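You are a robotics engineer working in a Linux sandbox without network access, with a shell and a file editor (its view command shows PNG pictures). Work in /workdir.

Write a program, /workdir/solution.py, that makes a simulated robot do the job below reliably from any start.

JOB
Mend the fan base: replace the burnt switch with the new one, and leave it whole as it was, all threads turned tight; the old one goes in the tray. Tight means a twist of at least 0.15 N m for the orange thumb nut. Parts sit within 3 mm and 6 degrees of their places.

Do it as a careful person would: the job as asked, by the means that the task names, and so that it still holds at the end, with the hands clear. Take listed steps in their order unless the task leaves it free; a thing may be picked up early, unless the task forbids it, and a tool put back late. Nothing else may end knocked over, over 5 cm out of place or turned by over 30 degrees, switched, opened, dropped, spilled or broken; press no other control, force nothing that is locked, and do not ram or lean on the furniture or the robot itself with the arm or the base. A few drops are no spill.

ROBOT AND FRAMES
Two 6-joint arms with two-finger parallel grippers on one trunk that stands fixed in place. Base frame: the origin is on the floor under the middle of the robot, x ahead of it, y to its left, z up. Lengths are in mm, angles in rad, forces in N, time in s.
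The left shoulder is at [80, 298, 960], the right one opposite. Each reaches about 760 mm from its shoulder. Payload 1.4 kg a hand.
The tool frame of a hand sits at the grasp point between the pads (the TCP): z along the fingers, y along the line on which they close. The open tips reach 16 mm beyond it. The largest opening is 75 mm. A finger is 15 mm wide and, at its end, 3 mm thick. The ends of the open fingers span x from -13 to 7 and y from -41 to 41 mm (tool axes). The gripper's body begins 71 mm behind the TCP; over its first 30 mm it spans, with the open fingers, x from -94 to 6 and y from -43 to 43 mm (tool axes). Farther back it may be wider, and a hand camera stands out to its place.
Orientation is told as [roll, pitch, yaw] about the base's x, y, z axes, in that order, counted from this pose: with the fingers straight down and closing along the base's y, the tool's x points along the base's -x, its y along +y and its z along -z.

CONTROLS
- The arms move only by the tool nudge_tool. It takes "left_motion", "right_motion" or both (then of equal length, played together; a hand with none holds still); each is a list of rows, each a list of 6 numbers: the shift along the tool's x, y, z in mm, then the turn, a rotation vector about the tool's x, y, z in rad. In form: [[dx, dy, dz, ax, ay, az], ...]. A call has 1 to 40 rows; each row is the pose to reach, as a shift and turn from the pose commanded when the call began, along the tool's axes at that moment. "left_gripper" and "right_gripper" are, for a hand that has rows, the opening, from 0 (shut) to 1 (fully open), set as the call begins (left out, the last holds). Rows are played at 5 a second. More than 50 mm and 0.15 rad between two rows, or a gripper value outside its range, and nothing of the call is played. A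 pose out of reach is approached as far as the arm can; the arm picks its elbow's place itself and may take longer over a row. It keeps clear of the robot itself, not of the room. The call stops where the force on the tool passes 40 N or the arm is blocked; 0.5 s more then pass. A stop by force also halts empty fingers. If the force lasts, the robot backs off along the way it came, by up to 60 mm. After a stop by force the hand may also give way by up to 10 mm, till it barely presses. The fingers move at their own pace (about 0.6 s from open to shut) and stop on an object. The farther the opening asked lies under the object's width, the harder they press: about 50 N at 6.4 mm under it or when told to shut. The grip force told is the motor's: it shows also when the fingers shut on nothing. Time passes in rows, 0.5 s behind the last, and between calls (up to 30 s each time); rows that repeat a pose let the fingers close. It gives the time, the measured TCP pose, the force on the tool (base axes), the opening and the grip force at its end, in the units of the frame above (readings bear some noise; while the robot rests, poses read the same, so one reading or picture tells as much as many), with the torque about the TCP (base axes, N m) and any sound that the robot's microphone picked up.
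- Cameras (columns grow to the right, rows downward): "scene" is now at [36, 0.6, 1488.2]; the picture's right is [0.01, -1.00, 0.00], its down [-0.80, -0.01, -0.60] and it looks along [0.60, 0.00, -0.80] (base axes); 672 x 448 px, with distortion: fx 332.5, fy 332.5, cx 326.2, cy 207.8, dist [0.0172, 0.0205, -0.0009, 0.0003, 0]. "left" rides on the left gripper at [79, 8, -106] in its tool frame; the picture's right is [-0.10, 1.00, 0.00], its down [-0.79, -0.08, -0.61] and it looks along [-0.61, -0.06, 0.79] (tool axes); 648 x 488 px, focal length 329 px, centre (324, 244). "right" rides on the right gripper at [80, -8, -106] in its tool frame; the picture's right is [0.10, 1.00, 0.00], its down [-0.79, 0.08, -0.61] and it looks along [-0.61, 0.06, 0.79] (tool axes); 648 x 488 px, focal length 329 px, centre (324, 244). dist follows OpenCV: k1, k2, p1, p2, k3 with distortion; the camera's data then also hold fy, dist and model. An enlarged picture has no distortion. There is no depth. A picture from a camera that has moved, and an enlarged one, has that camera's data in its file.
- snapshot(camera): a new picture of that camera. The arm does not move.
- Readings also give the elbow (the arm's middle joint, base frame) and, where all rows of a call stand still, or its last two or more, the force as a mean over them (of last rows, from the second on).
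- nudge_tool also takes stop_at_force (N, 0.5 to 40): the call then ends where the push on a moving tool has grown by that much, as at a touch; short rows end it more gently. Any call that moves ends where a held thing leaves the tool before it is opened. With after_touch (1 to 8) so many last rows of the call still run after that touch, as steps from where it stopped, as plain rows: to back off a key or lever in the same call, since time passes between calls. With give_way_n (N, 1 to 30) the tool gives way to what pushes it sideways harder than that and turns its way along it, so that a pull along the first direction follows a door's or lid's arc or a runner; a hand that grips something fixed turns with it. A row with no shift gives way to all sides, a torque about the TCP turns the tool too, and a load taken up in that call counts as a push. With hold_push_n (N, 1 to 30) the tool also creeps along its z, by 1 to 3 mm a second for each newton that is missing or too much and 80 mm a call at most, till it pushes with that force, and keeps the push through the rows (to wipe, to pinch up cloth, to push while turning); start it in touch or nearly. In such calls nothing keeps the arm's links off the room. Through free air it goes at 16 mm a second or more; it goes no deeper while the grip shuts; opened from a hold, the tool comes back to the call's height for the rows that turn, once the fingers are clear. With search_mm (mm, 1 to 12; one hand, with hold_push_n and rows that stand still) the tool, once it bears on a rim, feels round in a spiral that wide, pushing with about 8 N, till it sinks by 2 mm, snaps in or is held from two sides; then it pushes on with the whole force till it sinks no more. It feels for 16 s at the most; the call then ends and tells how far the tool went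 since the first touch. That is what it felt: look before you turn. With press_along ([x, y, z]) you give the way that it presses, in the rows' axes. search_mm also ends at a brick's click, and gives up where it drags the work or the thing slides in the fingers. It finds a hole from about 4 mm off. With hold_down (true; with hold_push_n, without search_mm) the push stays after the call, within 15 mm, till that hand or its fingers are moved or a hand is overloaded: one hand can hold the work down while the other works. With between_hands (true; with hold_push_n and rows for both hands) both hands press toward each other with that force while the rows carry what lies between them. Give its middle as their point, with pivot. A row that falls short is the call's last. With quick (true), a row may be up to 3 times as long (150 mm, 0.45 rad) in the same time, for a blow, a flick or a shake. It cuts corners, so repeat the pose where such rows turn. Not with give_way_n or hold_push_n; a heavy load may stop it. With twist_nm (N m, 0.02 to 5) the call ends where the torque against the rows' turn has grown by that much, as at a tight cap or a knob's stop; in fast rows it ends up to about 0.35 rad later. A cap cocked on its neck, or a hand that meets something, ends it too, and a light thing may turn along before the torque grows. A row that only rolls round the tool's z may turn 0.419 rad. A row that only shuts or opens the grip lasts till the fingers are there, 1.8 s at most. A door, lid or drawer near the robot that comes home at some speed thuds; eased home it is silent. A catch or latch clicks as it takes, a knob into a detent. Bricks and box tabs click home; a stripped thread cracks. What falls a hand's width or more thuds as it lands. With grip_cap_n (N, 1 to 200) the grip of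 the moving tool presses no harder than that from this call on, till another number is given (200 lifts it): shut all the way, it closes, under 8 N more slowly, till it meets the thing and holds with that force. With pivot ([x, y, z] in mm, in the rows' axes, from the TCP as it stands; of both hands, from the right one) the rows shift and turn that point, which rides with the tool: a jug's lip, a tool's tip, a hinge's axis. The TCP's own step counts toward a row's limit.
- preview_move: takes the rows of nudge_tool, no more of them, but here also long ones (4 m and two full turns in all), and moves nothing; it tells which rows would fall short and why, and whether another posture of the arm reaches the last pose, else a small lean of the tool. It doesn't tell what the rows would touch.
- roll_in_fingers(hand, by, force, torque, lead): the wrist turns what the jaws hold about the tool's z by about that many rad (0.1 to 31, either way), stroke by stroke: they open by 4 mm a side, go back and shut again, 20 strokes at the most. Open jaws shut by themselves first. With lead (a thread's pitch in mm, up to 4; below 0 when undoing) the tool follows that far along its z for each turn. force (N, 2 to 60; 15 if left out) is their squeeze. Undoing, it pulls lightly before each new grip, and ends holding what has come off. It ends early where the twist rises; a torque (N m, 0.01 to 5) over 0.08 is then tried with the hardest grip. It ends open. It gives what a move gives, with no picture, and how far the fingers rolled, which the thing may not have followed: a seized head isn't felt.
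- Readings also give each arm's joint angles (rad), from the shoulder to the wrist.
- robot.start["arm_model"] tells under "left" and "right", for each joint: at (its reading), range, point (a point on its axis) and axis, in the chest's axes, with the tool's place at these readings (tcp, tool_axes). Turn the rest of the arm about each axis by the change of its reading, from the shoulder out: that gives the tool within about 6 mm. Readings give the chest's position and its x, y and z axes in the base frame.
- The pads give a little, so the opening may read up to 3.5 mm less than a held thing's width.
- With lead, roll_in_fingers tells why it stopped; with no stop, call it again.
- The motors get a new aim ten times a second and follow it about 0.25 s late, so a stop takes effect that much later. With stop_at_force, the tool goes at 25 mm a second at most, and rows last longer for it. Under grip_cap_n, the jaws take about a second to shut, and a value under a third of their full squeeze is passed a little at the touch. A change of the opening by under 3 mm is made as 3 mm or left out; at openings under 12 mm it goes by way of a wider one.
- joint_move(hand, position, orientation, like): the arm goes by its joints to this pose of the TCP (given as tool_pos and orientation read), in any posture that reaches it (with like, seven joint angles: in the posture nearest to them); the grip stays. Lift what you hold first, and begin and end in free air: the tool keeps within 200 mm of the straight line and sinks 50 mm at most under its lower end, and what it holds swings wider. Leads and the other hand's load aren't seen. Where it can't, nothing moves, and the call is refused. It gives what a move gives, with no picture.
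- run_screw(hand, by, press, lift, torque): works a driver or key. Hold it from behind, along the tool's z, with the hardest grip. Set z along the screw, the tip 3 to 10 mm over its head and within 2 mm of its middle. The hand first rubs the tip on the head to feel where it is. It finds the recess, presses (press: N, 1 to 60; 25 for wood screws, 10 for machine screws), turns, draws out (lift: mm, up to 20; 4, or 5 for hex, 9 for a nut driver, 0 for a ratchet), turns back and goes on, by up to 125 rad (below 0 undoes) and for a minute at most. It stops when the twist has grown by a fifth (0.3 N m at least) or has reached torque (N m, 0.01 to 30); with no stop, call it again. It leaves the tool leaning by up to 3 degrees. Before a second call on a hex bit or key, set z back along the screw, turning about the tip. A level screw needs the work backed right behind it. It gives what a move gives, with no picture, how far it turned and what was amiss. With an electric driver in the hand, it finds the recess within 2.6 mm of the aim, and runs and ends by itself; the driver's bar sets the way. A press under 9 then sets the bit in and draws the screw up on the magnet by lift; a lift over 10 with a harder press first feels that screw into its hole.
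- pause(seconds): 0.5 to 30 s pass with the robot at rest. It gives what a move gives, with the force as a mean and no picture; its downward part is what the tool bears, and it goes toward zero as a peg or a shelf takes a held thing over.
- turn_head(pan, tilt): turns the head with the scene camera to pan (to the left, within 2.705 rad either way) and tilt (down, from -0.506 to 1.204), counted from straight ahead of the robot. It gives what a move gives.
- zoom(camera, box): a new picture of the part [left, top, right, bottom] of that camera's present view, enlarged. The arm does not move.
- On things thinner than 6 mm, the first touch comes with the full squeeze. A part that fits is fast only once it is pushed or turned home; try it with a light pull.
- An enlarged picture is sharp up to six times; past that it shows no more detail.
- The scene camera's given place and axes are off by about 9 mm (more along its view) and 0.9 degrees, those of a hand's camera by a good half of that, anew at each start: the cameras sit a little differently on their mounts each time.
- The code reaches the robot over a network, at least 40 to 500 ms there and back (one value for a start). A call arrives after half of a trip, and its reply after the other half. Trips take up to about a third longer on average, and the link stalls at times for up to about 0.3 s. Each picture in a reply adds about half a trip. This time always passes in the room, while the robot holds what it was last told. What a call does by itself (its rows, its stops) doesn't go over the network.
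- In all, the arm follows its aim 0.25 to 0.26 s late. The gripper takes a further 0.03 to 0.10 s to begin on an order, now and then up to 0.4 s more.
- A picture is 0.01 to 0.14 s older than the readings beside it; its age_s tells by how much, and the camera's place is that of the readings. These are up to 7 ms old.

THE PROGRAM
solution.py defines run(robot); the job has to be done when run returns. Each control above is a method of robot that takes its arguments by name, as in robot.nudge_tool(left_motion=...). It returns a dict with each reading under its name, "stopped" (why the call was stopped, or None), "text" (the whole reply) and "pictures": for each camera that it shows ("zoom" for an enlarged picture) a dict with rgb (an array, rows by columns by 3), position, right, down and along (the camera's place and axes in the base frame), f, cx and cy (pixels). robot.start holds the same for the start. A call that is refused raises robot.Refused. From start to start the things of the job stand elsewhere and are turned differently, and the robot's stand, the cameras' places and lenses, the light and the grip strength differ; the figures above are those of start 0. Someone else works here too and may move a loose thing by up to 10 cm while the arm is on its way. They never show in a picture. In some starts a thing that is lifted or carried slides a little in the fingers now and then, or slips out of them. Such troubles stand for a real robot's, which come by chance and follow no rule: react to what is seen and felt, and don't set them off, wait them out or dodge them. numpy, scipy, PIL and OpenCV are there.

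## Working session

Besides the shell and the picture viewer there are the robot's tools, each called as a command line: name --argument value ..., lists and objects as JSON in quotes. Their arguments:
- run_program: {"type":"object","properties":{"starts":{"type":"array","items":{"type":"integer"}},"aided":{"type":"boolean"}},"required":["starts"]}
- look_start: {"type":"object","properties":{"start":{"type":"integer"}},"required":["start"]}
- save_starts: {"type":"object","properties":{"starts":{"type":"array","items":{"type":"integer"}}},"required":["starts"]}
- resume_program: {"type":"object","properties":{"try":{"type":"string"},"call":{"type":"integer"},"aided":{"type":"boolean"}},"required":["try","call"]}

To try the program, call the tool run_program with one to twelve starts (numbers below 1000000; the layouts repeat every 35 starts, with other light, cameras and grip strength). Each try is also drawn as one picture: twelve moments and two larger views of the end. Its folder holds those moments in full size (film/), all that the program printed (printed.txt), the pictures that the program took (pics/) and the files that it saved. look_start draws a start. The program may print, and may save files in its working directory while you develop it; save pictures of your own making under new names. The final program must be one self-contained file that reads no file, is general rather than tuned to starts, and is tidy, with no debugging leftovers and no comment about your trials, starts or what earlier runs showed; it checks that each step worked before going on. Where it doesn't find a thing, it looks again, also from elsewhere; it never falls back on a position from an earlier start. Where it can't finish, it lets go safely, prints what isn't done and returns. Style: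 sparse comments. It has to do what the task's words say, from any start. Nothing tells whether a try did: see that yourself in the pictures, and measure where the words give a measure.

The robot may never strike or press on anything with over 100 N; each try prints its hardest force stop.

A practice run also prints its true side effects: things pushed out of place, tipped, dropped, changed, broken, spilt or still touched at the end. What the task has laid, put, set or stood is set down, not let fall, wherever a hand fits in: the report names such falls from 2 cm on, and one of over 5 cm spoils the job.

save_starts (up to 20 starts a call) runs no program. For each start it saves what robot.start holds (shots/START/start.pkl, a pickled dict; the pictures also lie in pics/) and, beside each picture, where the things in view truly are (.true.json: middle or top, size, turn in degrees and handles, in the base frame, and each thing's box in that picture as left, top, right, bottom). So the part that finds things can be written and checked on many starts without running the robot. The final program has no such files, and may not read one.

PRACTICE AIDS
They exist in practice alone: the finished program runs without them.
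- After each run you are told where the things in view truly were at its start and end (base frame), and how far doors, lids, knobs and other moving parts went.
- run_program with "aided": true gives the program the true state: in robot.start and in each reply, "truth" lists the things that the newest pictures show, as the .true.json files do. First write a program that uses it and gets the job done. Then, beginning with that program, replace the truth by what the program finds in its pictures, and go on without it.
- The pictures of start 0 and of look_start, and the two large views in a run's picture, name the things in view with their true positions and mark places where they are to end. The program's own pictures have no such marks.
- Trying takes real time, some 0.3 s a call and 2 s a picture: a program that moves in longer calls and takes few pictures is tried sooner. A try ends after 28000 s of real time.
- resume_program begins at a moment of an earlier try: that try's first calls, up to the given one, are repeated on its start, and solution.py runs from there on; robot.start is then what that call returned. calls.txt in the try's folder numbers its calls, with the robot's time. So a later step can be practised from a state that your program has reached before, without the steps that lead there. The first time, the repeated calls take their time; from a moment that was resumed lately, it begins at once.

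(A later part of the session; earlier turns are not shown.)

```bash
cd /workdir; cat src/i_hands.py
```

```text
# ---------------------------------------------------------------- handling parts

def loose_at(thing, sigmas):
    """The covariance of a thing's pose, from sigmas along and about the room's axes through its middle."""
    return spread_about(inv(thing.pose) @ shift(*thing.middle), sigmas)


class Hands:
    """Finds, takes, carries and puts down parts, with one arm at a time."""

    def __init__(self, room):
        self.room = room
        self.searched = None

    def load(self, arm):
        return next((part for part in self.room.parts if part.arm is arm), None)

    def travel(self, arm, goal, opening=None):
        part, skin = self.load(arm), hand_skin(arm.hand, max(arm.width, opening or 0))
        if part:
            skin = np.r_[skin, apply(part.in_hand, part.skin)]
        path = route(arm, self.room.terrain(), goal, skin)
        arm.trim, arm.aim = np.zeros(6), goal
        arm.follow(path[:1] + path + path[-1:] + [goal], opening, rest=1, step=22, turn=0.14)

    def rest(self, arm):
        if not arm.resting:
            self.travel(arm, arm.pose_at(Q_REST))
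            arm.resting = True

    def use(self, arm):
        """Gets the other arm out of the way; an arm's first task is to see how it stands to the base."""
        room = self.room
        for other in room.arms:
            if other is not arm:
                self.rest(other)
        if arm.fixed_at is None:
            tool, _ = vantage(room, arm, apply(room.base.pose, [0, 0, 80]), 250, [room.base] + room.parts)
            if tool is not None:
                self.travel(arm, tool, 75)
                if not self.orient(arm):
                    raise Trouble(f'the {arm.hand} hand does not see the base')

    # ------------------------------------------------------------ looking

    def orient(self, arm, view=None):
        base = self.room.base
        return arm.sight(view or arm.picture(), base.shape, base.pose, self.room.blockers(base)) is not None

    def hidden(self, arm, part):
        solids, eye = self.room.solids([part]) + self.room.trunk()[:1], apply(arm.pose, arm.mount[:3, 3])
        return behind(solids, eye, apply(part.pose, part.skin)).mean() > 0.6

    def found(self, part, T, doubt):
        level = self.room.lying(part, T)
        part.pose, part.lost, part.doubt = T if level is None else level, False, doubt
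        self.room.note_seat(part)

    def spot(self, view, part, close_up, doubt):
        """Looks for a part in a picture, and in enlarged parts of it."""
        room, self.searched = self.room, view
        if not part.small and room.find_moved(view, part):
            self.found(part, part.pose, doubt)
            return True
        for at in room.hints(view, part)[:3] if part.small or not view.hand else []:
            T = room.recognise(close_up([at], 1.8 * part.shape.radius), part, at)
            if T is not None:
                self.found(part, room.borne(part, T, view.cam[:3, 3]), doubt)
                return True
        return False

    def look_for(self, arm, part):
        view = arm.picture()
        self.orient(arm, view)
        return self.spot(view, part, arm.close_up, 4)

    def look_at(self, point, part):
        """Looks for a part round a point, with the hand that gets the better view."""
        views = [(arm, *vantage(self.room, arm, point, 190 if part.small else 280, [part])) for arm in self.room.arms]
        arm, tool, _ = min(views, key=lambda view: view[2])
        if tool is None:
            return False
        self.use(arm)
        self.travel(arm, tool, 75)
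        return self.look_for(arm, part)

    def search(self, part):
        """Looks for a part with the hand that is out, then with the head, then in the places that the head cannot see."""
        room = self.room
        if any(self.look_for(arm, part) for arm in room.arms if not arm.resting):
            return
        for arm in room.arms:
            self.rest(arm)
        view = room.face(room.base.middle if part.pose is None else part.middle)
        if self.spot(view, part, room.scene, 7):
            if part.small:
                self.look_at(part.middle, part)
            return
        hints, places, tried = room.hints(view, part)[:4], room.unseen(view, part, room.places(part)), []
        while len(tried) < 20:
            point = next((P for P in [*hints, *places] if all(np.linalg.norm(P - other) > 30 for other in tried)), None)
            if point is None:
                break
            tried.append(point)
            if self.look_at(point, part):
                return
            places = room.unseen(self.searched, part, places)
            hints += room.hints(self.searched, part)[:1] if part.colour != 'dark' else []
        raise Trouble(f'the {part.name} is not to be found')

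    def locate(self, arm, part, within):
        """Sees just where a part lies that is expected within so many mm; False if this hand does not see it at all."""
        room = self.room
        self.orient(arm)
        view = arm.close_up(apply(part.pose, part.shape.corners), 8 + 2.5 * within)
        level, turn = room.lying(part, part.pose, 2 * DEG, 1) is not None, min(within / part.shape.radius, 0.12)
        loose = loose_at(part, [within, within] + ([0.3, .004, .004] if level else [within, turn, turn]) + [turn])
        others = room.obstacles(view, part)
        T = arm.sight(view, part.shape, part.pose, placed(others, view.cam), loose, lambda fit: part.matches(view, fit, others))
        if T is None:
            part.lost = not self.look_for(arm, part)
        else:
            T = view.cam @ part.right_way(view, inv(view.cam) @ T, others)
            level = room.lying(part, T, 4 * DEG, 3)
            part.pose, part.doubt, part.lost = T if level is None else level, 4, False
            trace('located', part.name, part.pose)  # DEV
            room.note_seat(part)
        return not part.lost

    def confirm(self, arm, part, within):
        """Sees where a part has been left, from elsewhere if need be."""
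        if not self.locate(arm, part, within):
            self.search(part)

    def locate_tray(self, arm):
        """Sees just where the tray stands, and gives how it has moved."""
        room, tray, before = self.room, self.room.tray, self.room.tray.pose
        view = arm.picture()
        T = arm.sight(view, tray.shape, tray.pose, room.blockers(tray), loose_at(tray, [5, 5, 1, .004, .004, .04]))
        if T is not None:
            tray.pose = raised(levelled(T), room.table - T[2, 3])
            return tray.pose @ inv(before)
        if not room.find_moved(view, tray):
            self.rest(arm)
            room.find_tray(room.face(tray.middle))
        raise Trouble('the tray is not where it was')

    def measure(self, part):
        """Sees how a part sits in the fingers."""
        arm = part.arm
        view = arm.close_up(apply(arm.pose @ part.in_hand, part.shape.corners), 10)
        others = self.room.obstacles(view, part)

        def fit_near(held, slide, turn):
            spread = spread_about(inv(held) @ shift(z=8), [slide, 0.4, slide, .012, turn, .012])
            return track(view, part.shape, inv(arm.mount) @ held, spread, others)

        fit = fit_near(part.in_hand, 1.5, 0.06)
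        if not part.matches(view, fit, others):
            fit = fit_near(part.in_hand, 4.5, 0.18)
        if fit.share < 0.45 and not part.small:
            swung = [shift(z=8) @ pose(ry(angle)) @ shift(z=2) @ part.in_hand for angle in span(80 * DEG, 20 * DEG)]
            far = max((fit_near(held, 7, 0.1) for held in swung), key=lambda fit: fit.share * fit.count)
            fit = far if far.share > max(0.45, fit.share + 0.15) else fit
        trace('measure', part, view, fit)  # DEV
        seen = part.matches(view, fit, others)
        if seen:
            part.in_hand = arm.mount @ part.right_way(view, fit.T, others)
        return seen

    def observe(self, part):
        """Sees how a held part stands to the base."""
        oriented = self.orient(part.arm)
        self.measure(part)
        if part.slid:
            raise Trouble(f'the {part.name} has slid in the fingers')
        if not oriented or part is self.room.cover:
            self.observe_from_above(part)

    def observe_from_above(self, part):
        """The same with the head's camera, for a part that hides the base from the hand's."""
        room, T = self.room, part.arm.pose @ part.in_hand
        if not room.frame.inside(room.frame.pixel(T[:3, 3]), 90):
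            room.face(room.base.middle)
        view = room.scene(np.r_[apply(T, part.shape.corners), apply(room.base.pose, room.base.shape.corners)], 10)
        room.register(view)
        spread = spread_about(inv(T) @ shift(*T[:3, 3]), [2.5, 2.5, 1.5, .008, .008, .02])
        back = inv(view.cam)
        fit = track(view, part.shape, back @ T, spread, placed(room.robot_solids(), back))
        trace('above', part, view, fit)  # DEV
        if fit.count > 30 and fit.share > 0.45:
            part.arm.amend((view.cam @ fit.T - T)[:3, 3])
            part.in_hand = inv(part.arm.pose) @ view.cam @ fit.T

    # ------------------------------------------------------------ taking and letting go

    def headroom(self, part, tool):
        """How far the tool has to rise for its tips to be over the part."""
        return apply(part.pose, part.shape.corners)[:, 2].max() - apply(tool, [1, 0, 16])[2] + 4

    def check_grip(self, arm, part, width):
        if not -4.5 < arm.width - width < 1.3:
            raise Trouble(f'the fingers missed the {part.name}')

    def between_pads(self, arm, part, T):
        """A part's pose in the tool frame, once the pads have shut on it at T."""
        held = inv(arm.pose) @ T
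        line = held[1, :3]
        axis = unit(line * [1, 1, 0] + [0, 0, round(line[2])]) if part in self.room.nuts else unit(np.round(line))
        R = held[:3, :3] if line @ axis < np.cos(14 * DEG) else swing(held[:3, :3] @ axis, Y_AXIS) @ held[:3, :3]
        pads, across = apply(inv(held), [1, 0, 11]), part.shape.corners @ R[1]
        return pose(R, [1, 0, 11] - R @ pads + Y_AXIS * (R[1] @ pads - (across.min() + across.max()) / 2))

    def hold(self, arm, part, in_hand, width):
        part.arm, part.width, part.seated, part.lost = arm, width, False, False
        part.in_hand = part.as_gripped = in_hand

    def take(self, part, arm, grip, width, opening):
        """Picks a part up; False if it lies so far from where it was thought that the grip has to be chosen anew."""
        self.use(arm)
        planned, seated = part.pose, part.seated
        over = self.headroom(part, planned @ grip)
        self.travel(arm, raised(planned @ grip, over + 22), opening)
        for height, within in ((over, part.doubt), (0, 2)):
            # Should a blind grip fail, the part has to be looked at anew.
            part.lost = not seated and self.hidden(arm, part)
            if not (self.orient(arm) if seated or part.lost else self.locate(arm, part, within)):
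                raise Trouble(f'the {part.name} is not to be seen from the hand')
            moved, turned_by = gap(planned, part.pose)
            if moved > 7 or turned_by > 7 * DEG or part.seated != seated:
                return False
            arm.aim = part.pose @ grip
            arm.settle(raised(arm.aim, height), 1.2 if height else 0.7, 9 if height else over)
        arm.shut(part.squeeze)
        self.check_grip(arm, part, width)
        held = self.between_pads(arm, part, part.pose)
        if not arm.pull(32):
            raise Trouble(f'the {part.name} does not come loose')
        self.hold(arm, part, held, width)
        arm.follow([raised(arm.aim, part.lift)], rest=1, step=8)
        self.measure(part)
        return True

    def drag(self, part, arm, tool, way):
        """Presses lightly on a part with the shut fingers and slides it along."""
        self.use(arm)
        self.travel(arm, raised(tool, 30), 0)
        self.orient(arm)
        arm.aim = raised(tool, 6)
        arm.settle(arm.aim, 1.5, 24)
        end = shift(*way) @ arm.sink(arm.aim, 22, 6)
        for _ in range(2):
            arm.follow([end], rest=1, step=3)
            arm.steer(end, [1, 1, 0, 0, 0, 0])
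        part.pose = shift(*way) @ part.pose
        arm.follow([raised(arm.pose, 55)], rest=1, step=8)
        arm.open(75)

    def let_go(self, part):
        arm = part.arm
        arm.relax()
        part.pose = arm.pose @ part.in_hand
        arm.open(part.opening(part.width))
        part.arm = None
        arm.follow([raised(arm.pose, self.headroom(part, arm.pose) + 12)], rest=1, step=8)

    def put_down(self, part, target, in_tray=False):
        arm, room = part.arm, self.room
        self.travel(arm, raised(target, 45 if in_tray else 25) @ inv(part.in_hand))
        self.orient(arm)
        self.measure(part)
        if in_tray:
            target = self.locate_tray(arm) @ target
        arm.aim = target @ inv(part.in_hand)
        if not np.isfinite(ease(arm, room.terrain(), raised(arm.aim, 6)[None], part.opening(part.width), 20)[0]):
            raise Trouble(f'the {part.name} has slid in the fingers')
        arm.settle(raised(arm.aim, 8), 2)
        arm.sink(raised(arm.aim, 8), 30, 4)
        if arm.force[2] < 4 or (arm.pose @ part.in_hand)[2, 3] > target[2, 3] + 9:
            raise Trouble(f'the {part.name} did not meet the table where expected')
        self.let_go(part)
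        level = room.lying(part, part.pose, 25 * DEG)
        part.pose = part.pose if level is None else level
        self.confirm(arm, part, 3)

    def let_down(self, part):
        """Lowers a part by feel until something bears it, and lets go."""
        arm = part.arm
        arm.sink(arm.pose, arm.pose[2, 3] - self.room.table, 6, 4)
        if arm.force[2] < 6:
            raise Trouble(f'nothing bears the {part.name}')
        self.let_go(part)

    def recover(self):
        """Gets the hand that is out into free air, and notes if it has lost what it held."""
        for arm in self.room.arms:
            part = self.load(arm)
            if arm.resting:
                continue
            if arm.aim is not None:
                arm.shunned.append(arm.aim)
            try:
                if part:
                    arm.shut(part.squeeze)
                if part and abs(arm.width - part.width) > 5:
                    part.width = arm.width
                    if arm.width < 10 or not part.small or not self.measure(part):
                        part.pose, part.arm, part.lost = arm.pose @ part.in_hand, None, True
                if not self.load(arm):
                    arm.open(min(75, max(arm.width + 10, 30)))
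                if arm.pose[2, 3] < self.room.table + 170 and arm.pull(32):
                    arm.follow([raised(arm.pose, 20)], rest=1, step=8)
            except (Trouble, self.room.robot.Refused) as trouble:
                print(trouble)
```

```bash
cd /workdir; cat src/f_arm.py src/e_parts.py
```

```text
# ---------------------------------------------------------------- one arm

STIFFNESS = 2.4
MOST_TRIM = np.array([12, 12, 12, .06, .06, .06])


def convincing(fit):
    return fit.count > 24 and fit.share > (0.4 if fit.count > 40 else 0.75)


class Arm:
    """Moves an arm by true poses. Its readings are off by joint angles and a shift, which pictures keep track of."""

    def __init__(self, robot, hand):
        self.robot, self.hand = robot, hand
        self.mount = TOLD_MOUNT[hand]
        self.error = np.zeros(9)
        self.doubt = np.diag(np.square([.02, .02, .02, .04, .04, .04, 8, 8, 11]))
        self.fixed_at = None
        self.trim = np.zeros(6)
        self.heard = ''
        self.resting = False
        self.frame, self.aim, self.shunned = None, None, []
        self.take(robot.start)
        self.cmd = self.reading

    def take(self, reply):
        h = self.hand
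        self.reply = reply
        self.reading = pose(Rotation.from_euler('xyz', reply[h + '_orientation']).as_matrix() @ FINGERS_DOWN, reply[h + '_tool_pos'])
        self.width = reply[h + '_width']
        self.force = np.array(reply.get(h + '_mean force', reply[h + '_wrist_force']), float)
        self.torque = np.array(reply[h + '_ft_torque'], float)
        self.heard += reply.get('heard') or ''

    def true_of(self, reading):
        return shift(*self.error[6:]) @ forward(self.hand, solve_arm(self.hand, reading) + self.error[:6])

    def joints_for(self, T, least_bend=0.):
        return solve_arm(self.hand, shift(*-self.error[6:]) @ T, least_bend) - self.error[:6]

    def pose_at(self, q):
        return shift(*self.error[6:]) @ forward(self.hand, q + self.error[:6])

    def reading_for(self, T):
        return forward(self.hand, self.joints_for(T))

    @property
    def pose(self):
        return self.true_of(self.reading)

    def spare(self, T):
        """The least travel that any joint has left at a pose; negative out of reach."""
        q = self.joints_for(T)
        return np.minimum(q - Q_LOW, Q_HIGH - q).min(-1)

    def rows(self, commands):
        return {self.hand + '_motion': [untwist(inv(self.cmd) @ P).tolist() for P in commands]}

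    def resync(self):
        """After a stop, the commanded pose is not quite the one that is read: makes it so."""
        h, reply, self.cmd = self.hand, self.reply, self.reading
        with contextlib.suppress(self.robot.Refused):
            self.take(self.robot.joint_move(hand=h, position=reply[h + '_tool_pos'], orientation=reply[h + '_orientation'],
                                            like=reply[h + '_joint angles']))

    def send(self, commands, grip=None, **options):
        """Plays the commands; gives True if a twist stop that was asked for ended them."""
        if grip is not None:
            options[self.hand + '_gripper'] = float(np.clip(grip / 75, 0, 1))
        self.resting = False
        for i in range(0, len(commands), 40):
            part = [eased(self.hand, P) for P in commands[i:i + 40]]
            reply = self.robot.nudge_tool(**self.rows(part), **options)
            self.take(reply)
            short = any(float(mm) > 2 for mm in re.findall(r'short by ([\d.]+) mm', reply['text']))
            self.cmd = part[-1]
            trace('send', self, len(part), grip, options)  # DEV
            if reply['stopped'] or short:
                self.resync()
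                if 'twist_nm' in options and any(word in (reply['stopped'] or '') for word in ('twist', 'torque')):
                    return True
                self.trim = np.zeros(6)
                raise Trouble(f"the {self.hand} arm: {reply['stopped'] or 'out of reach'}")
        return False

    def follow(self, poses, grip=None, wait=0, rest=0, step=25., turn=0.12, **options):
        """Goes through true poses on straight lines, after wait rows and before rest rows of standing still."""
        commands, last = [self.cmd] * wait, self.cmd
        for T in poses:
            R = self.reading_for(T)
            commands += between(last, pose(rot(self.trim[3:]) @ R[:3, :3], R[:3, 3] + self.trim[:3]), step, turn)
            last = commands[-1]
        return self.send(commands + [last] * rest, grip, **options)

    def shut(self, force):
        self.send([self.cmd] * 2, 0, grip_cap_n=force)

    def open(self, width):
        self.send([self.cmd] * 2, width)

    def miss(self, T):
        now = self.pose
        return np.r_[T[:3, 3] - now[:3, 3], rotvec(T[:3, :3] @ now[:3, :3].T)]

    def steer(self, T, gains):
        self.trim = np.clip(self.trim + np.multiply(gains, self.miss(T)), -MOST_TRIM, MOST_TRIM)

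    def settle(self, T, near=0.7, top=9.):
        """Comes down to a pose in steps, so that the joints' friction acts one way, and steers by the readings."""
        for limit in (2 * near, np.inf):
            for k, height in enumerate([*np.linspace(top, 0, max(4, int(top / 6))), 0, 0]):
                self.follow([raised(T, height)], rest=int(k == 0))
                miss = self.miss(T)
                if self.force[2] > 9 and -5 < miss[2] < -1 and np.linalg.norm(miss[:2]) < 2.5:
                    # Something bears the hand just short of the pose.
                    self.trim[2] += self.force[2] / STIFFNESS
                    self.follow([raised(T, height)])
                    return
                if self.force[2] > 16:
                    raise Trouble(f'the {self.hand} hand has met something on its way down')
                off, askew = np.abs(miss[:3]).max(), np.linalg.norm(miss[3:]) > DEG
                if height == 0 and off < near and not askew:
                    return
                self.steer(raised(T, height), 0.7 * np.array([1, 1, k > 0 and (height > 0 or miss[2] < 0)] + [askew] * 3))
            if off < limit:
                return
            top = 9.

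    def sink(self, T, depth, push, step=2.):
        """Goes down from T in steps until the upward force reaches push or something snaps; gives the pose then aimed at."""
        for down in np.arange(step, depth + step, step):
            height = self.pose[2, 3]
            self.follow([raised(T, -down)])
            if self.force[2] > push or 'snap' in self.heard:
                break
            if self.pose[2, 3] < height - step / 3:
                self.steer(T, [0.5, 0.5, 0, 0, 0, 0])
        return raised(T, -down)

    def feel_in(self):
        """Feels round under a light push until what is held drops over the peg that it bears on."""
        self.take(self.robot.nudge_tool(**self.rows([self.cmd] * 4), hold_push_n=6, search_mm=4, press_along=(-self.pose[2, :3]).tolist()))
        trace('felt', self.reply.get(f'the {self.hand} tool went since the first touch'), self.reply['stopped'])  # DEV
        self.resync()
        self.aim = self.pose

    def pull(self, force):
        """Draws upward with no more than that force; gives whether the hand came up."""
        command, height = self.cmd, self.pose[2, 3]
        for up in np.arange(5, 24 + force / 1.5, 3):
            self.send([raised(command, up)])
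            if self.force[2] < -force:
                break
            if self.pose[2, 3] > height + 6 and self.force[2] > -8:
                return True
        self.send([command])
        return False

    def relax(self):
        """Gives way until hardly any force is left."""
        for _ in range(4):
            self.send([shift(*np.clip(self.force / STIFFNESS, -15, 15)) @ self.cmd])
            if np.linalg.norm(self.force) < 4.5:
                return

    def picture(self, box=None):
        if box is None:
            view = View(self.robot.snapshot(camera=self.hand)['pictures'][self.hand], self.frame)
        else:
            view = View(self.robot.zoom(camera=self.hand, box=box)['pictures']['zoom'], self.frame)
        self.reading = view.reading = view.told @ inv(TOLD_MOUNT[self.hand])
        view.cam = self.pose @ self.mount
        view.hand = placed(hand_solids(self.width), inv(self.mount))
        return view

    def close_up(self, P, margin):
        """An enlarged picture of some points in the room."""
        frame = copy.copy(self.frame)
        frame.cam = self.pose @ self.mount
        return self.picture(frame.box(P, margin))

    def calibrate(self, view):
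        self.frame = view
        for _ in range(3):
            mount, share = find_mount(view, self.hand, self.width)
            trace('mount', self, mount, share)  # DEV
            if share > 0.5:
                self.mount = mount
                return True
            view = self.picture()
        return False

    def amend(self, by):
        """Takes in that the hand is truly that far from where it was thought to be."""
        self.error[6:] += by
        self.doubt[6:, 6:] += np.outer(by, by)

    def sight(self, view, shape, place, blockers, loose=np.zeros((6, 6)), good=convincing):
        """Corrects the arm's error by a thing in the view, whose place is known but for the covariance loose.

        Gives where the thing then is, or None if it is not seen."""
        doubt = self.doubt.copy()
        if self.fixed_at is not None:
            d, a = gap(self.fixed_at, view.reading)
            doubt += np.diag(np.square([.003] * 6 + [0.7] * 3)) * (0.2 + min(d / 100 + a, 3.))
        tool = self.true_of(view.reading)
        q = solve_arm(self.hand, view.reading) + self.error[:6]
        J = -adjoint(inv(place) @ tool) @ np.c_[jacobian(self.hand, q), np.r_[tool[:3, :3].T, np.zeros((3, 3))]]
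        own, back = J @ doubt @ J.T, inv(tool @ self.mount)
        fit = track(view, shape, back @ place, own + loose, placed(blockers, back))
        trace('sight', self, view, fit, back @ place, shape)  # DEV
        if not good(fit):
            return None
        place = place @ twist(loose @ np.linalg.solve(own + loose, untwist(inv(back @ place) @ fit.T)))
        for _ in range(3):
            seen = self.true_of(view.reading) @ self.mount @ fit.T
            self.error += doubt @ J.T @ np.linalg.solve(own, untwist(inv(place) @ seen))
        noise = np.linalg.inv(fit.info + 1e-9 * np.eye(6)) + loose + 1e-3 * own
        self.doubt = np.linalg.inv(np.linalg.inv(doubt) + J.T @ np.linalg.solve(noise, J))
        self.fixed_at = view.reading
        view.cam = self.true_of(view.reading) @ self.mount
        return place


# ---------------------------------------------------------------- the things

STUDS = [(-56., 68.), (56., -68.)]
SOCKET = pose(rz(-np.pi / 2), (0, -4, 39))
X_AXIS, Y_AXIS = np.eye(3)[:2]
PITCH, THREAD = 1., 6.


def housing_shape():
    outer, inner = outline(90, 100, 80, 20), outline(86.8, 96.8, 80, 18.4)
    solids = walls(outer, inner, 62) + [block(90, 100, 12, 22.5, cut=20), block(105, 135, 0, 12), block(23, 54, 22, 30.7),
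                                        block(9, 12.5, 30, 39, (0, -4)), post(4.8, 30, 50, (0, 19))]
    marks = Edges().loop(outer, 1, 'pale').loop(inner, -1, 'pale').loop(outline(105, 135, 12), 1, 'orange', 8)
    marks.loop(outline(23, 54, 30.7), -1, 'pale', 6).loop(outline(9.05, 12.55, 39, at=(0, -4)), 1, step=2)
    for x in (1, -1):
        solids.append(block(22, 16, 12, 66, (0, 116 * x)))
        for y in (1, -1):
            solids += [post(5.8, 22, 76, (56 * x, 68 * y)), post(5.4, 22, 66 if x == y else 60, (33 * x, 46 * y))]
            marks.ring(np.array([56 * x, 68 * y, 76]), 6, 1, 'pale', 12)
    return Shape([(s, None) for s in solids] + [(prism(2.95, 76, 88.7, at, 0.6, 12), 'orange') for at in STUDS], 2, marks)


# Thickens the housing's wall for planning, so that it cannot slip between the points that stand for a hand.
LINING = walls(outline(88, 98, 80, 19), outline(82, 92, 80, 16), 62)
# The hands keep out of the space behind the leaflet, where the table meets the wall.
BACK_WALL = block(200, 900, 0, 900, (590, 0))


def switch_shape(body, top, button):
    """The origin is under the middle of the body, x along the button, with the plug below."""
    along = pose(ry(np.pi / 2), (0, 0, 8))
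    plug = Solid(np.r_[outline(8.2, 4.1, 0.5), outline(8.2, 4.1, -5.7), outline(7.1, 3, -7.1)])
    return Shape([(block(11, 8, 0, 16), body), (block(10.15, 8.2, 12.2, 16.3, (1.15, 0)), top), (plug, 'dark'),
                  (prism(4.55, 15.3, 23.2, bevel=0.8).at(along), button), (prism(2.1, 10, 16, n=8).at(along), top)], 1.5)


def cover_shape():
    marks = Edges()
    for x, y in STUDS:
        marks.ring(np.array([x, y, 0]), 4.5, 0, n=12)
    rim = Edges().loop(outline(85.5, 95.5, 0, 17.7), 1, 'dark', 6)
    return Shape([(block(85.5, 95.5, -4, 0, cut=17.7), 'dark'), (block(18.5, 56, -1, 41), 'dark')], 4, marks, rim)


def battery_shape():
    """The battery in its carrier. They are moved as one, by the walls of the carrier's pocket."""
    pieces = [(block(12, 48.5, 0, 52), 'dark'), (block(8.1, 40, 51, 52.2), 'orange'), (block(12.1, 47.5, 30.2, 47.3), 'orange'),
              (block(42, 58, -3, 0), 'grey'), (block(15.3, 52, -1, 11), 'grey')]
    marks = Edges().ring(np.array([33, 46, 0]), 3.8, 0, n=12).ring(np.array([-33, -46, 0]), 3.8, 0, n=12)
    rim = Edges().loop(outline(42, 58, 0), 0, 'grey', 8).loop(outline(8.1, 40, 52.2), 1, 'orange')
    return Shape(pieces, 3.5, marks, rim)


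def tray_shape():
    rim = outline(60.3, 45.5, 28, 7)
    solids = walls(rim, outline(55, 40, 28, 6), 28) + [block(56, 41, 0, 4, cut=6)]
    return Shape([(s, None) for s in solids], 4, Edges().loop(rim, 1, 'red'))


def leaflet_shape():
    a, b, c, d = [-96, 210, 2], [-96, -210, 2], [55, -210, 265], [55, 210, 265]
    marks = Edges().line(a, b, UP, n=24).line(b, c, Y_AXIS, n=16).line(c, d, -UP, n=24).line(d, a, -Y_AXIS, n=16)
    return Shape([(Solid([a, b, c, d, [97, 210, 0], [97, -210, 0]]), None)], 4, marks)


class Thing:
    """Something in the room; pose is where it was last seen or put."""

    def __init__(self, name, shape, at=None):
        self.name, self.shape, self.pose = name, shape, at

    @property
    def solids(self):
        return [] if self.pose is None else placed(self.shape.solids, self.pose)

    @property
    def middle(self):
        return apply(self.pose, self.shape.middle)


class Part(Thing):
    """A thing that is carried.

    downs: the directions that may point down when it lies. holds: for each way of gripping it, the point between
    the pads, the line on which they close, the width there and how far ahead of the TCP that point lies.
    twins: how many turns about its z look alike. lift: how far it goes straight up from its seat.
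    mouths: the heights over its seat at which it has to fit over or into something. push: the force that seats it."""

    def __init__(self, name, shape, colour, downs, holds, squeeze, lift, mouths, push, twins=1, step=10 * DEG):
        super().__init__(name, shape)
        self.colour, self.twins, self.step = colour, twins, step
        self.squeeze, self.lift, self.mouths, self.push = squeeze, lift, mouths, push
        self.small = shape.radius < 30
        self.skin = np.concatenate([s.skin(6 if self.small else 16) for s in shape.solids])
        self.home = self.arm = self.in_hand = self.as_gripped = self.width = None
        self.reserved = []
        self.seated, self.lost, self.doubt, self.turns = True, False, 4., 0.
        self.rests, self.slack = zip(*[self.resting(unit(down)) for down in downs])
        self.attitudes = [self.all_round(rest[:3, :3]) for rest in self.rests]
        self.ring = round(2 * np.pi / step)
        grips, widths = [], []
        for point, axis, width, ahead in holds:
            for y in (axis, -axis):
                for angle in np.arange(self.ring) * step:
                    z = rot(y * angle) @ (X_AXIS if y[2] else -UP)
                    R = np.c_[np.cross(y, z), y, z]
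                    grips.append(pose(R, point - R @ [1, 0, ahead]))
                    widths.append(width)
        self.grips, self.widths = np.array(grips), np.array(widths)
        self.usable = np.array([clearance(apply(G, hand_skin('left', self.opening(w))), shape.solids, 5) > 1
                                for G, w in zip(grips, widths)])

    @property
    def slid(self):
        """Whether a large part has moved so far in the fingers that it may swing."""
        moved, turned_by = gap(inv(self.as_gripped), inv(self.in_hand))
        return not self.small and (moved > 13 or turned_by > 20 * DEG)

    def all_round(self, R):
        alike = self.twins if abs(R[2, 2]) > 0.99 else 1
        return [rz(yaw) @ R for yaw in np.arange(0, 2 * np.pi / alike - 1e-3, (15 if self.small else 10) * DEG)]

    def opening(self, width):
        return min(75., width + (14 if self.small else 22))

    def resting(self, down):
        """Its pose when it lies on the face nearest to down, and how far off that it may be let go."""
        hull = Solid(self.shape.corners)
        normal = hull.planes[(hull.planes[:, :3] @ down).argmax(), :3]
        R = swing(normal, -UP)
        centre = max(self.shape.solids, key=lambda s: np.ptp(s.corners, axis=0).prod()).middle
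        P = (self.shape.corners - centre) @ R.T
        height = -P[:, 2].min()
        foot = ConvexHull(P[P[:, 2] < 0.4 - height, :2])
        return pose(R, height * UP - R @ centre), 0.55 * np.arctan2(-foot.equations[:, 2].max(), height)

    def slack_at(self, T):
        return self.slack[np.argmax([rest[2, :3] @ T[2, :3] for rest in self.rests])]

    def matches(self, view, fit, blockers):
        """Whether a fit shows this part."""
        if fit.count < 20 or fit.share < (0.3 if self.small else 0.25):
            return False
        like = likeness(view, self.shape, fit.T, blockers)
        trace('matches', self, fit, like)  # DEV
        if self.colour == 'dark':
            return like + fit.share > 0.6 or (fit.share > 0.55 and fit.count > 60)
        return like + fit.share > (0.68 if self.colour == 'orange' else 0.75) or (fit.share > 0.6 and fit.count > 30)

    def best_fit(self, view, points, blockers, rivals=()):
        """The likeness and the fit of the pose that best explains the picture round one of the points."""
        back, shape, found = inv(view.cam), self.shape, list(rivals)
        sigmas = [1.5, 1.5, 5, .15, .15, .12] if self.small else [5, 5, 20, .12, .12, .08]
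        for at, attitudes in itertools.product(points, self.attitudes):
            tries = [back @ pose(R, at - R @ shape.middle) for R in attitudes]
            for T in likely_poses(view, shape, tries, blockers, 2 if self.small else 4):
                middle = apply(T, shape.middle)
                fit = track(view, shape, T, spread_about(inv(T) @ pose(swing(UP, unit(middle)), middle), sigmas), blockers)
                found.append((likeness(view, shape, fit.T, blockers), fit))
        return max(found, key=lambda pair: pair[0] + 0.9 * pair[1].share)

    def right_way(self, view, T, blockers):
        return T

    def nearest_twin(self, T, like):
        return min((T @ pose(rz(2 * np.pi * k / self.twins)) for k in range(self.twins)), key=lambda W: gap(W, like)[1])


def make_switch(name, shape, colour):
    holds = [((0, 0, 9.5), Y_AXIS, 16, 12.5), ((6.1, 0, 8), X_AXIS, 34, 12.5), ((0, 0, 4.6), UP, 23.3, 12.5)]
    return Part(name, shape, colour, [-UP, Y_AXIS, -Y_AXIS, UP, -X_AXIS], holds, 40, 45, [7.1], 33, step=5 * DEG)


class Nut(Part):
    def __init__(self, name):
        holds = [((0, 0, 7.5), rz(a) @ X_AXIS, 25.5, 13.5) for a in (0, 60 * DEG, 120 * DEG)] + [((0, 0, 7.5), UP, 15, 8.)]
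        shape, side = Shape([(prism(12.55, 0.5, 13.8, n=24), 'orange')], 2, rough=0.3), rz(97.5 * DEG) @ X_AXIS
        super().__init__(name, shape, 'orange', [-UP, UP, side], holds, 40, 30, [8.7], 4, 12, 5 * DEG)
        self.attitudes = [self.all_round(rx(angle * DEG)) for angle in (0, 90, 20, 45, 65)]

    def right_way(self, view, T, blockers):
        """Its pose in the camera's frame, turned over if need be: the ends look alike but for the hole in the underside."""
        facing = unit(inv(T)[:3, 3] - self.shape.middle)[2]
        x, y = np.meshgrid(span(8, 0.5), span(8, 0.5))
        face, r = apply(T, np.dstack([x, y, 0 * x + (13.8 if facing > 0 else 0.5)])), np.hypot(x, y)
        light = 8 - view.sample('dark', view.project(face))
        hole = np.percentile(light[r < 3], 25) / np.percentile(light[(r > 5.5) & (r < 8)], 25)
        trace('hole', self, facing, hole)  # DEV
        if abs(facing) < 0.25 or not view.shows(face[r < 4], blockers).all() or (hole < 0.72) == (facing < 0):
            return T
        return T @ shift(*self.shape.middle) @ pose(rx(np.pi)) @ shift(*-self.shape.middle)


def make_cover():
    return Part('cover', cover_shape(), 'dark', [-UP], [((0, 0, 25), X_AXIS, 37, 0.)], 40, 58, [39.2, 12.7], 8, 2)


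def make_battery():
    return Part('battery', battery_shape(), 'dark', [-UP], [((0, 0, 22), X_AXIS, 30.6, -4.)], 40, 40, [6], 8, 2)
```

```bash
cd /workdir; cat src/g_room.py
```

```text
# ---------------------------------------------------------------- what is where

CELL = 2.
MAP_X, MAP_Y = np.arange(60, 860, CELL), np.arange(-820, 820, CELL)


def cells(P):
    """The map's cells under some points."""
    i, j = np.round((P[..., 0] - MAP_X[0]) / CELL).astype(int), np.round((P[..., 1] - MAP_Y[0]) / CELL).astype(int)
    return np.clip(i, 0, len(MAP_X) - 1), np.clip(j, 0, len(MAP_Y) - 1)


def footprint(solids):
    mask = np.zeros((len(MAP_X), len(MAP_Y)), np.uint8)
    for s in solids:
        corners = np.round((s.corners[:, 1::-1] - [MAP_Y[0], MAP_X[0]]) / CELL)
        cv2.fillConvexPoly(mask, cv2.convexHull(corners.astype(np.int32)), 1)
    return mask > 0


def blobs(mask, least=4):
    """The middles and areas of a mask's patches, the largest first."""
    _, _, stats, middles = cv2.connectedComponentsWithStats(mask.astype(np.uint8))
    return sorted([(m, s[4]) for m, s in zip(middles[1:], stats[1:]) if s[4] >= least], key=lambda b: -b[1])


def patches(mask, least, thinnest=4):
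    """The separate parts of a mask on the map that have at least that area."""
    labels, _ = ndimage.label(ndimage.binary_opening(mask, iterations=thinnest) if thinnest else mask)
    return [labels == k for k in np.flatnonzero(np.bincount(labels.ravel()) * CELL ** 2 >= least) if k]


def slab(P, height):
    """An upright solid over level points."""
    corners = cv2.approxPolyDP(cv2.convexHull(P[:, :2].astype(np.float32)), 2, True)[:, 0]
    return Solid([(x, y, P[0, 2] + z) for x, y in corners for z in (0, height)])


class Terrain:
    """The height of the table and of what stands on it."""

    def __init__(self, table, solids):
        self.widened = {}
        self.heights = np.full((len(MAP_X), len(MAP_Y)), table, np.float32)
        for s in solids:
            i, j = np.nonzero(footprint([s]))
            roof = s.planes[s.planes[:, 2] > 0.1]
            z = (-(np.c_[MAP_X[i], MAP_Y[j]] @ roof[:, :2].T + roof[:, 3]) / roof[:, 2]).min(1)
            self.heights[i, j] = np.maximum(self.heights[i, j], np.minimum(z, s.corners[:, 2].max()))

    def above(self, P, margin):
        """How high points are over all that is within the margin sideways."""
        if margin not in self.widened:
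            disc = cv2.getStructuringElement(cv2.MORPH_ELLIPSE, (2 * round(margin / CELL) + 1,) * 2)
            self.widened[margin] = cv2.dilate(self.heights, disc)
        return P[..., 2] - self.widened[margin][cells(P)]

    def gaps(self, poses, skin, margin):
        """The same for the lowest point of a skin, at each of many poses."""
        chunks = np.array_split(poses, 1 + len(poses) * len(skin) // 500000)
        return np.concatenate([self.above(skin @ T[:, :3, :3].transpose(0, 2, 1) + T[:, None, :3, 3], margin).min(1) for T in chunks])


class Room:
    """Keeps track of the things, by the head's camera and the hands'."""

    def __init__(self, robot):
        self.robot = robot
        self.arms = [Arm(robot, hand) for hand in SIDE]
        self.head = np.eye(4)
        self.frame = None
        self.table = shoulder('left')[2]
        self.bare = self.top = self.field = np.zeros((len(MAP_X), len(MAP_Y)), bool)
        self.base, self.tray = Thing('fan base', housing_shape()), Thing('tray', tray_shape())
        self.leaflet = Thing('leaflet', leaflet_shape())
        self.clutter = []
        self.nuts = [Nut('near thumb nut'), Nut('far thumb nut')]
        self.cover, self.battery = make_cover(), make_battery()
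        self.burnt = make_switch('burnt switch', switch_shape('dark', 'dark', 'dark'), 'dark')
        self.new = make_switch('new switch', switch_shape('blue', 'grey', 'red'), 'blue')
        self.new.seated, self.new.lost = False, True

    @property
    def parts(self):
        return self.nuts + [self.cover, self.battery, self.burnt, self.new]

    def standing(self, but=()):
        """The things whose places are known and that no hand holds."""
        loose = [p for p in self.parts if p.arm is None and not p.lost]
        return [t for t in [self.base, self.tray, self.leaflet] + self.clutter + loose if t not in but]

    def solids(self, but=()):
        return [s for thing in self.standing(but) for s in thing.solids]

    def trunk(self):
        """The robot's fixed parts, which the room's frame misses by as much as it misses the arms."""
        errors = [arm.error[6:] for arm in self.arms if arm.fixed_at is not None]
        return placed(TRUNK, shift(*0.7 * np.mean(errors or [np.zeros(3)], 0)))

    def fences(self):
        return [] if self.base.pose is None else placed(LINING + [BACK_WALL], self.base.pose)

    def terrain(self, but=()):
        return Terrain(self.table, self.solids(but) + self.trunk() + self.fences())

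    def blockers(self, thing=None):
        """What may hide a thing."""
        held = [s for p in self.parts if p.arm and p is not thing for s in placed(p.shape.solids, p.arm.pose @ p.in_hand)]
        return self.solids([thing]) + held

    def robot_solids(self):
        return TRUNK[:1] + TRUNK[2:] + [s for arm in self.arms for s in arm_solids(arm.hand, arm.pose)]

    def support(self, eye, ray, height, solids):
        """The first point on a ray that is no higher than height over the table or anything on it."""
        reach = min([s.entry(eye, ray[None], height)[0] for s in solids] + [(self.table + height - eye[2]) / min(ray[2], -1e-3)])
        return eye + reach * ray

    # ------------------------------------------------------------ the head's camera

    def scene(self, around=None, margin=20):
        if around is None:
            view = self.frame = View(self.robot.snapshot(camera='scene')['pictures']['scene'])
        else:
            view = View(self.robot.zoom(camera='scene', box=self.frame.box(around, margin))['pictures']['zoom'], self.frame)
        view.cam = view.told @ self.head
        return view

    def face(self, point):
        eye = self.frame.cam[:3, 3]
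        down = np.arctan2(eye[2] - point[2], np.hypot(*point[:2]) - np.hypot(*eye[:2]))
        self.robot.turn_head(pan=float(np.arctan2(point[1], point[0])), tilt=float(np.clip(down - 0.1, 0.5, 1.1)))
        view = self.scene()
        if self.top.any():
            self.register(view)
        return view

    def set_base(self, T):
        self.base.pose, self.table = T, T[2, 3]
        for nut, (x, y) in zip(self.nuts, STUDS):
            nut.home = T @ shift(x, y, 80)
        self.cover.home = T @ shift(z=80)
        self.battery.home = T @ shift(z=63)
        self.burnt.home = self.new.home = T @ SOCKET
        for part in self.parts:
            if part.seated:
                part.pose = part.home

    def base_in(self, view, sigmas):
        """The base's fit in a picture of the head's camera, which may be off by the sigmas."""
        T, back = inv(view.cam) @ self.base.pose, inv(view.cam)
        spread = spread_about(inv(T), sigmas) + np.diag(np.square([2, 2, 2, 1e-3, 1e-3, sigmas[3]]))
        return track(view, self.base.shape, T, spread, placed(self.blockers(self.base) + self.robot_solids(), back))

    def register(self, view):
        """Corrects the head's camera by the base, if the picture shows it."""
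        fit = self.base_in(view, [3, 3, 3, .008, .008, .008])
        trace('register', fit.share, fit.count, (view.cam @ fit.T - self.base.pose)[:3, 3].round(1))  # DEV
        if fit.share > 0.6 and fit.count > 60:
            view.cam = self.base.pose @ inv(fit.T)
            self.head = inv(view.told) @ view.cam

    def spot_base(self, view):
        """Looks for the base by its two thumb nuts."""
        best = (60, None)
        orange = [uv for uv, _ in blobs(view.tint('orange') > 0, 12)[:6]]
        across = np.subtract(STUDS[1], STUDS[0])
        for first, second in itertools.permutations(orange, 2):
            eye = view.cam[:3, 3]
            a, b = view.on_plane([first, second], eye[2] - 1) - eye
            depth = np.linalg.norm(across) / np.linalg.norm(b - a)
            yaw = np.arctan2(*(b - a)[1::-1]) - np.arctan2(across[1], across[0])
            T = pose(rz(yaw), eye + depth * (a + b) / 2 - 88 * UP)
            if 400 < depth < 900 and T[:2, 0] @ T[:2, 3] > 0:
                self.set_base(T)
                fit = self.base_in(view, [3, 3, 12, .012, .012, .012])
                if fit.share > 0.45 and fit.count > best[0]:
                    best = (fit.count, levelled(view.cam @ fit.T))
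        if best[1] is not None:
            self.set_base(best[1])
        return best[1] is not None

    def find_base(self):
        for pan in (None, 0., 0.6, -0.6, 1.2, -1.2):
            if pan is not None:
                self.robot.turn_head(pan=pan, tilt=0.9)
            if not self.spot_base(self.scene()) or not self.spot_base(self.face(self.base.pose[:3, 3])):
                continue
            view = self.scene(apply(self.base.pose, self.base.shape.corners))
            fit = self.base_in(view, [4, 4, 8, .012, .012, .012])
            if fit.share > 0.45:
                view.cam = pose(swing((view.cam @ fit.T)[:3, 2], UP) @ view.cam[:3, :3], view.cam[:3, 3])
                self.head = inv(view.told) @ view.cam
                self.set_base(levelled(view.cam @ fit.T))
                return
        raise Trouble('the fan base is not to be seen')

    def shelf_in(self, view):
        """The robot's shelf, if its edge is in a hand's picture; it is too near for its known place to tell what it hides."""
        shelf = self.trunk()[0]
        front, _, top = shelf.corners.max(0)
        if view.cam[0, 3] > front + 6:
            return []
        edge, at = Edges().line(-80 * Y_AXIS, 80 * Y_AXIS, n=240), shift(front, view.cam[1, 3], top)
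        moves = at @ grid_moves(np.arange(-20, 6, 0.1), turns=span(0.03, 0.006))
        tries = inv(view.cam) @ moves
        inside = view.inside(view.project(edge.P @ tries[:, :3, :3].transpose(0, 2, 1) + tries[:, None, :3, 3])).sum(1)
        scores = score_poses(view, edge, tries, 3.) * len(edge.P) / (inside + 8)
        trace('shelf', round(float(scores.max()), 2), (moves[scores.argmax()] - at)[0, 3].round(1))  # DEV
        return [shelf.at(moves[scores.argmax()] @ inv(at))] if scores.max() > 0.15 else []

    def obstacles(self, view, thing):
        """What may hide a thing from a view, in its camera's frame."""
        return placed(self.blockers(thing) + (self.shelf_in(view) if view.hand else self.robot_solids()), inv(view.cam))

    def search_table(self, view, thing, tries, blur):
        """Finds a thing that stands upright near one of the poses, by its rim."""
        back, others = inv(view.cam), self.obstacles(view, thing)
        scores = score_poses(view, thing.shape.rim.thinned(60), back @ tries, blur)
        best, least = (0.5, None), 60 if view.hand else 20
        for _ in range(4):
            T = tries[scores.argmax()]
            fit = track(view, thing.shape, back @ T, np.diag(np.square([5, 5, 2.5, .01, .01, .04])), others)
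            score = fit.share + 0.2 * likeness(view, thing.shape, fit.T, others)
            if fit.count > least and score > best[0]:
                best = (score, levelled(view.cam @ fit.T))
            scores[np.linalg.norm(tries[:, :2, 3] - T[:2, 3], axis=1) < 15] = 0
        trace('search', thing, *best, view)  # DEV
        if best[1] is not None:
            thing.pose = raised(best[1], tries[0, 2, 3] - best[1][2, 3])
        return best[1] is not None

    def find_moved(self, view, thing):
        """Finds a large thing on the table round the place where it was."""
        height, turns = self.table - thing.shape.corners[:, 2].min(), heading(thing.pose) + np.arange(-18, 18) * 5 * DEG
        around = shift(*thing.pose[:2, 3], height) @ grid_moves(span(130, 5), span(130, 5), turns=turns)
        room_left = ndimage.distance_transform_edt(self.field & ~footprint(self.base.solids)) * CELL
        tries = around[room_left[cells(around[:, :3, 3])] > 30]
        return len(tries) > 0 and self.search_table(view, thing, tries, round(max(1.5, 2.5 * view.f / gap(view.cam, thing.pose)[0]), 1))

    def find_tray(self, view):
        for uv, _ in blobs(view.tint('red') > 0, 100)[:3]:
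            at = view.on_plane(uv, self.table + 15) - 15 * UP
            tries = shift(*at) @ grid_moves(span(48, 4), span(48, 4), turns=np.arange(0, np.pi, 5 * DEG))
            if np.linalg.norm(at[:2]) < 900 and self.search_table(view, self.tray, tries, 1.5):
                return True
        return False

    def find_leaflet(self, view):
        tries = self.base.pose @ grid_moves(np.arange(180, 420, 7), span(240, 7), turns=span(0.45, 0.03))
        if not self.search_table(view, self.leaflet, tries, 1.5):
            self.leaflet.pose = None
            self.add_clutter(block(60, 350, 0, 265, (230, 0)).at(self.base.pose))

    def add_clutter(self, solid):
        self.clutter.append(Thing('obstacle', Shape([(solid, None)], 9), np.eye(4)))

    def map_table(self, view):
        """Marks the bare table, its top and the field where it may go on out of sight; other patches are low obstacles."""
        P = np.dstack(np.meshgrid(MAP_X, MAP_Y, [self.table], indexing='ij')).reshape(len(MAP_X), -1, 3)
        uv = view.pixel(P).astype(np.float32)
        hidden = view.mask(self.solids([self.new]) + self.robot_solids(), 2).astype(np.uint8)
        seen = view.inside(uv) & (cv2.remap(hidden, uv, None, cv2.INTER_NEAREST) == 0)
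        r, g, b = (cv2.remap(np.ascontiguousarray(c), uv, None, cv2.INTER_LINEAR) for c in view.channels)
        away = np.linalg.norm(P - self.base.pose[:3, 3], axis=2)
        warm, green, light = (x - np.median(x[seen & (away < 260)]) for x in (ratio(r, b), ratio(g, r), np.log(g + 5)))
        bare = seen & (np.abs(warm) < 0.07) & (np.abs(green) < 0.05) & (np.abs(light) < 0.65)
        bare = np.any([patch for patch in patches(bare, 800) if (away[patch] < 420).sum() > 200], 0)
        self.top = footprint([slab(P[bare], 1)])
        self.field = self.top | (~seen & (ndimage.distance_transform_edt(~self.top) * CELL < 130))
        self.bare = ndimage.binary_fill_holes(bare)
        for hole in patches(self.bare & ~bare, 2200, 0):
            self.bare &= ~hole
        self.bare &= ~footprint(self.fences())
        wood = seen & (warm > 0.14) & (light > -0.8) & (green < 0) & ndimage.binary_dilation(self.top, iterations=4)
        for patch in patches(wood, 400, 2):
            if patch.sum() * CELL ** 2 < 12000:
                self.add_clutter(slab(view.on_plane(view.pixel(P[patch]), self.table + 5) - 5 * UP, 11.5))
        for patch in patches(seen & (green > 0.1) & ~self.top, 8000):
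            self.add_clutter(slab(P[patch], 100))

    def survey(self):
        self.find_base()
        self.clutter = []
        view = self.scene()
        self.find_leaflet(view)
        if not self.find_tray(view):
            sides = (self.face(apply(self.base.pose, [0, y, 0])) for y in (-400, 400))
            if not any(self.find_tray(side) for side in sides):
                raise Trouble('the tray is not to be seen')
            view = self.face(self.base.middle)
        self.map_table(view)

    # ------------------------------------------------------------ loose parts

    def hints(self, view, part):
        """Points where a part may lie, by patches of its colour that nothing known accounts for."""
        others = self.solids([part])
        alike = [s for t in self.standing([part]) for s, c in zip(t.solids, t.shape.colours) if c in (part.colour, 'grey') or t is self.leaflet]
        robot = self.shelf_in(view) + placed(view.hand, view.cam) if view.hand else self.robot_solids()[part.colour != 'dark':]
        mask = (view.tint(part.colour) > 0) & ~view.mask(alike + robot, 1 if part.colour != 'dark' else 3)
        uv = np.dstack(np.meshgrid(np.arange(view.w), np.arange(view.h)))
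        mask &= (self.field | footprint(others))[cells(view.on_plane(uv, self.table + 10))] | view.mask(self.base.solids)
        if part.colour == 'dark':
            mask = ndimage.binary_opening(mask, iterations=1 if part.small else 2)
        seat = apply(part.home, part.shape.middle)
        found = [(0, seat)] if not part.small and np.linalg.norm((part.middle - seat)[:2]) < 60 else []
        for middle, area in blobs(mask)[:40]:
            at = self.support(view.cam[:3, 3], view.cam[:3, :3] @ view.rays(middle), 8 if part.small else 15, others)
            size = area * (apply(inv(view.cam), at)[2] / view.f / part.shape.radius) ** 2
            if 0.08 < size < 6:
                away = 0 if part.pose is None else np.linalg.norm((at - part.middle)[:2])
                found.append((abs(np.log(size / 1.3)) + away / 100, at))
        return [at for _, at in sorted(found, key=lambda pair: pair[0])]

    def places(self, part):
        """Points where a part could lie, the nearest to its last place first."""
        P = np.dstack(np.meshgrid(MAP_X[::10], MAP_Y[::10], [0.], indexing='ij')).reshape(-1, 3)
        terrain = self.terrain([part])
        P[:, 2] = -terrain.above(P, 0) + 8
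        P = P[self.field[cells(P)] & (P[:, 2] < self.table + 50) & (terrain.above(P, 6) > -6)]
        last = self.base.middle if part.pose is None else part.middle
        P = P if part.pose is None or last[2] > self.table + 100 else np.r_[[last], P]
        return P[np.argsort(np.linalg.norm((P - last)[:, :2], axis=1))]

    def unseen(self, view, part, P):
        """Those of some points that a picture does not show well."""
        Pc = apply(inv(view.cam), P)
        near = (Pc[:, 2] < 400) & view.inside(view.project(Pc), 50) if view.hand else True
        return P[~(near & view.shows(Pc, self.obstacles(view, part)))]

    def recognise(self, view, part, at):
        """The pose of a part that lies about at a point, whichever way up; None if it is not there."""
        eye, shape, others = view.cam[:3, 3], part.shape, self.obstacles(view, part)
        low = self.support(eye, at - eye, 8, [])
        # A part that lies beside something may seem to lie on it.
        beside = part.small and np.linalg.norm(low - at) > 6 and not behind(self.solids([part]), eye, low[None])[0]
        like, fit = part.best_fit(view, [at, low] if beside else [at], others)
        if fit.share < 0.75 and like > 0.15:
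            like, fit = part.best_fit(view, [apply(view.cam @ fit.T, shape.middle)], others, [(like, fit)])
        corners = apply(fit.T, shape.corners)
        whole = not part.small or (view.inside(view.project(corners), -3).all() and max(fit.share, view.shows(corners, others).mean()) > 0.7)
        sure = whole and fit.count > (20 if part.small else 60) and fit.share > (0.5 if part in self.nuts or not part.small else 0.4)
        if not sure or like < (0.25 if part.colour == 'dark' else 0.45 if fit.share < 0.7 else 0.14):
            trace('recognise', part, view, 0, None, like, fit.share)  # DEV
            return None
        T = view.cam @ part.right_way(view, fit.T, others)
        trace('recognise', part, view, 0, T, like, fit.share)  # DEV
        return T if part.pose is None else part.nearest_twin(T, part.pose)

    def borne(self, part, T, eye):
        """A pose seen from a point, moved along the line of sight to the table or a nut's stud if that is near."""
        middle, level = apply(T, part.shape.middle), self.lying(part, T, slack=12)
        ray = unit(middle - eye)
        if level is not None:
            along = (apply(level, part.shape.middle) - middle)[2] / ray[2]
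        else:
            off = (part.home[:3, 3] - middle)[:2]
            along = off @ ray[:2] / (ray[:2] @ ray[:2] + 0.03) * (part in self.nuts and np.linalg.norm(off) < 9)
        return shift(*np.clip(along, -15, 15) * ray) @ T

    def note_seat(self, part):
        """Notes whether a part is in its seat, or a nut on its stud, by where it was seen."""
        if part in self.nuts:
            off = part.middle - apply(part.home, part.shape.middle)
            part.seated = np.linalg.norm(off[:2]) < 4.5 and -4 < off[2] < 11 and abs(part.pose[2, 2]) > np.cos(25 * DEG)
            part.turns = np.clip(off[2] / PITCH, 0, THREAD)
        else:
            off = untwist(inv(part.home) @ part.nearest_twin(part.pose, part.home))
            # The housing's rim makes a seated cover look larger, and so nearer; the battery has play in its carrier.
            high, aside = 5 if part is self.cover else 2.5, 4.5 if part is self.battery else 2.5
            part.seated = np.linalg.norm(off[:2]) < aside and -5 < off[2] < high and np.linalg.norm(off[3:]) < 4 * DEG
        if part.seated:
            part.pose = part.home

    def out_of_the_way(self, part):
        taken = self.base.solids + [s for other in self.parts if other is not part for s in other.reserved]
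        return not (footprint(part.solids) & footprint(taken)).any()

    def in_tray(self, part):
        """Whether a part lies in the tray."""
        return part.arm is None and not part.lost and (np.abs(apply(inv(self.tray.pose), part.middle)) < (52, 38, 26)).all()

    def lying(self, part, T, within=10 * DEG, slack=9.):
        """The pose at rest on the table, or on the floor of the base or the tray, that is close to T, if there is one."""
        middle = apply(T, part.shape.middle)
        floor = self.support(middle + 30 * UP, -UP, 0, self.base.solids + self.tray.solids)[2] if part.small else self.table
        for rest in part.rests if floor < self.table + 25 else []:
            own = -rest[2, :3]
            if part.twins > 2 and abs(own[2]) < 0.5:
                own = -unit(T[2, :3] * [1, 1, 1e-6])
            down, height = T[:3, :3] @ own, apply(rest, part.shape.middle)[2]
            if -down[2] > np.cos(within) and abs(middle[2] - floor - height) < slack:
                R = swing(down, -UP) @ T[:3, :3]
                return pose(R, np.r_[middle[:2], floor + height] - R @ part.shape.middle)
        return None
```

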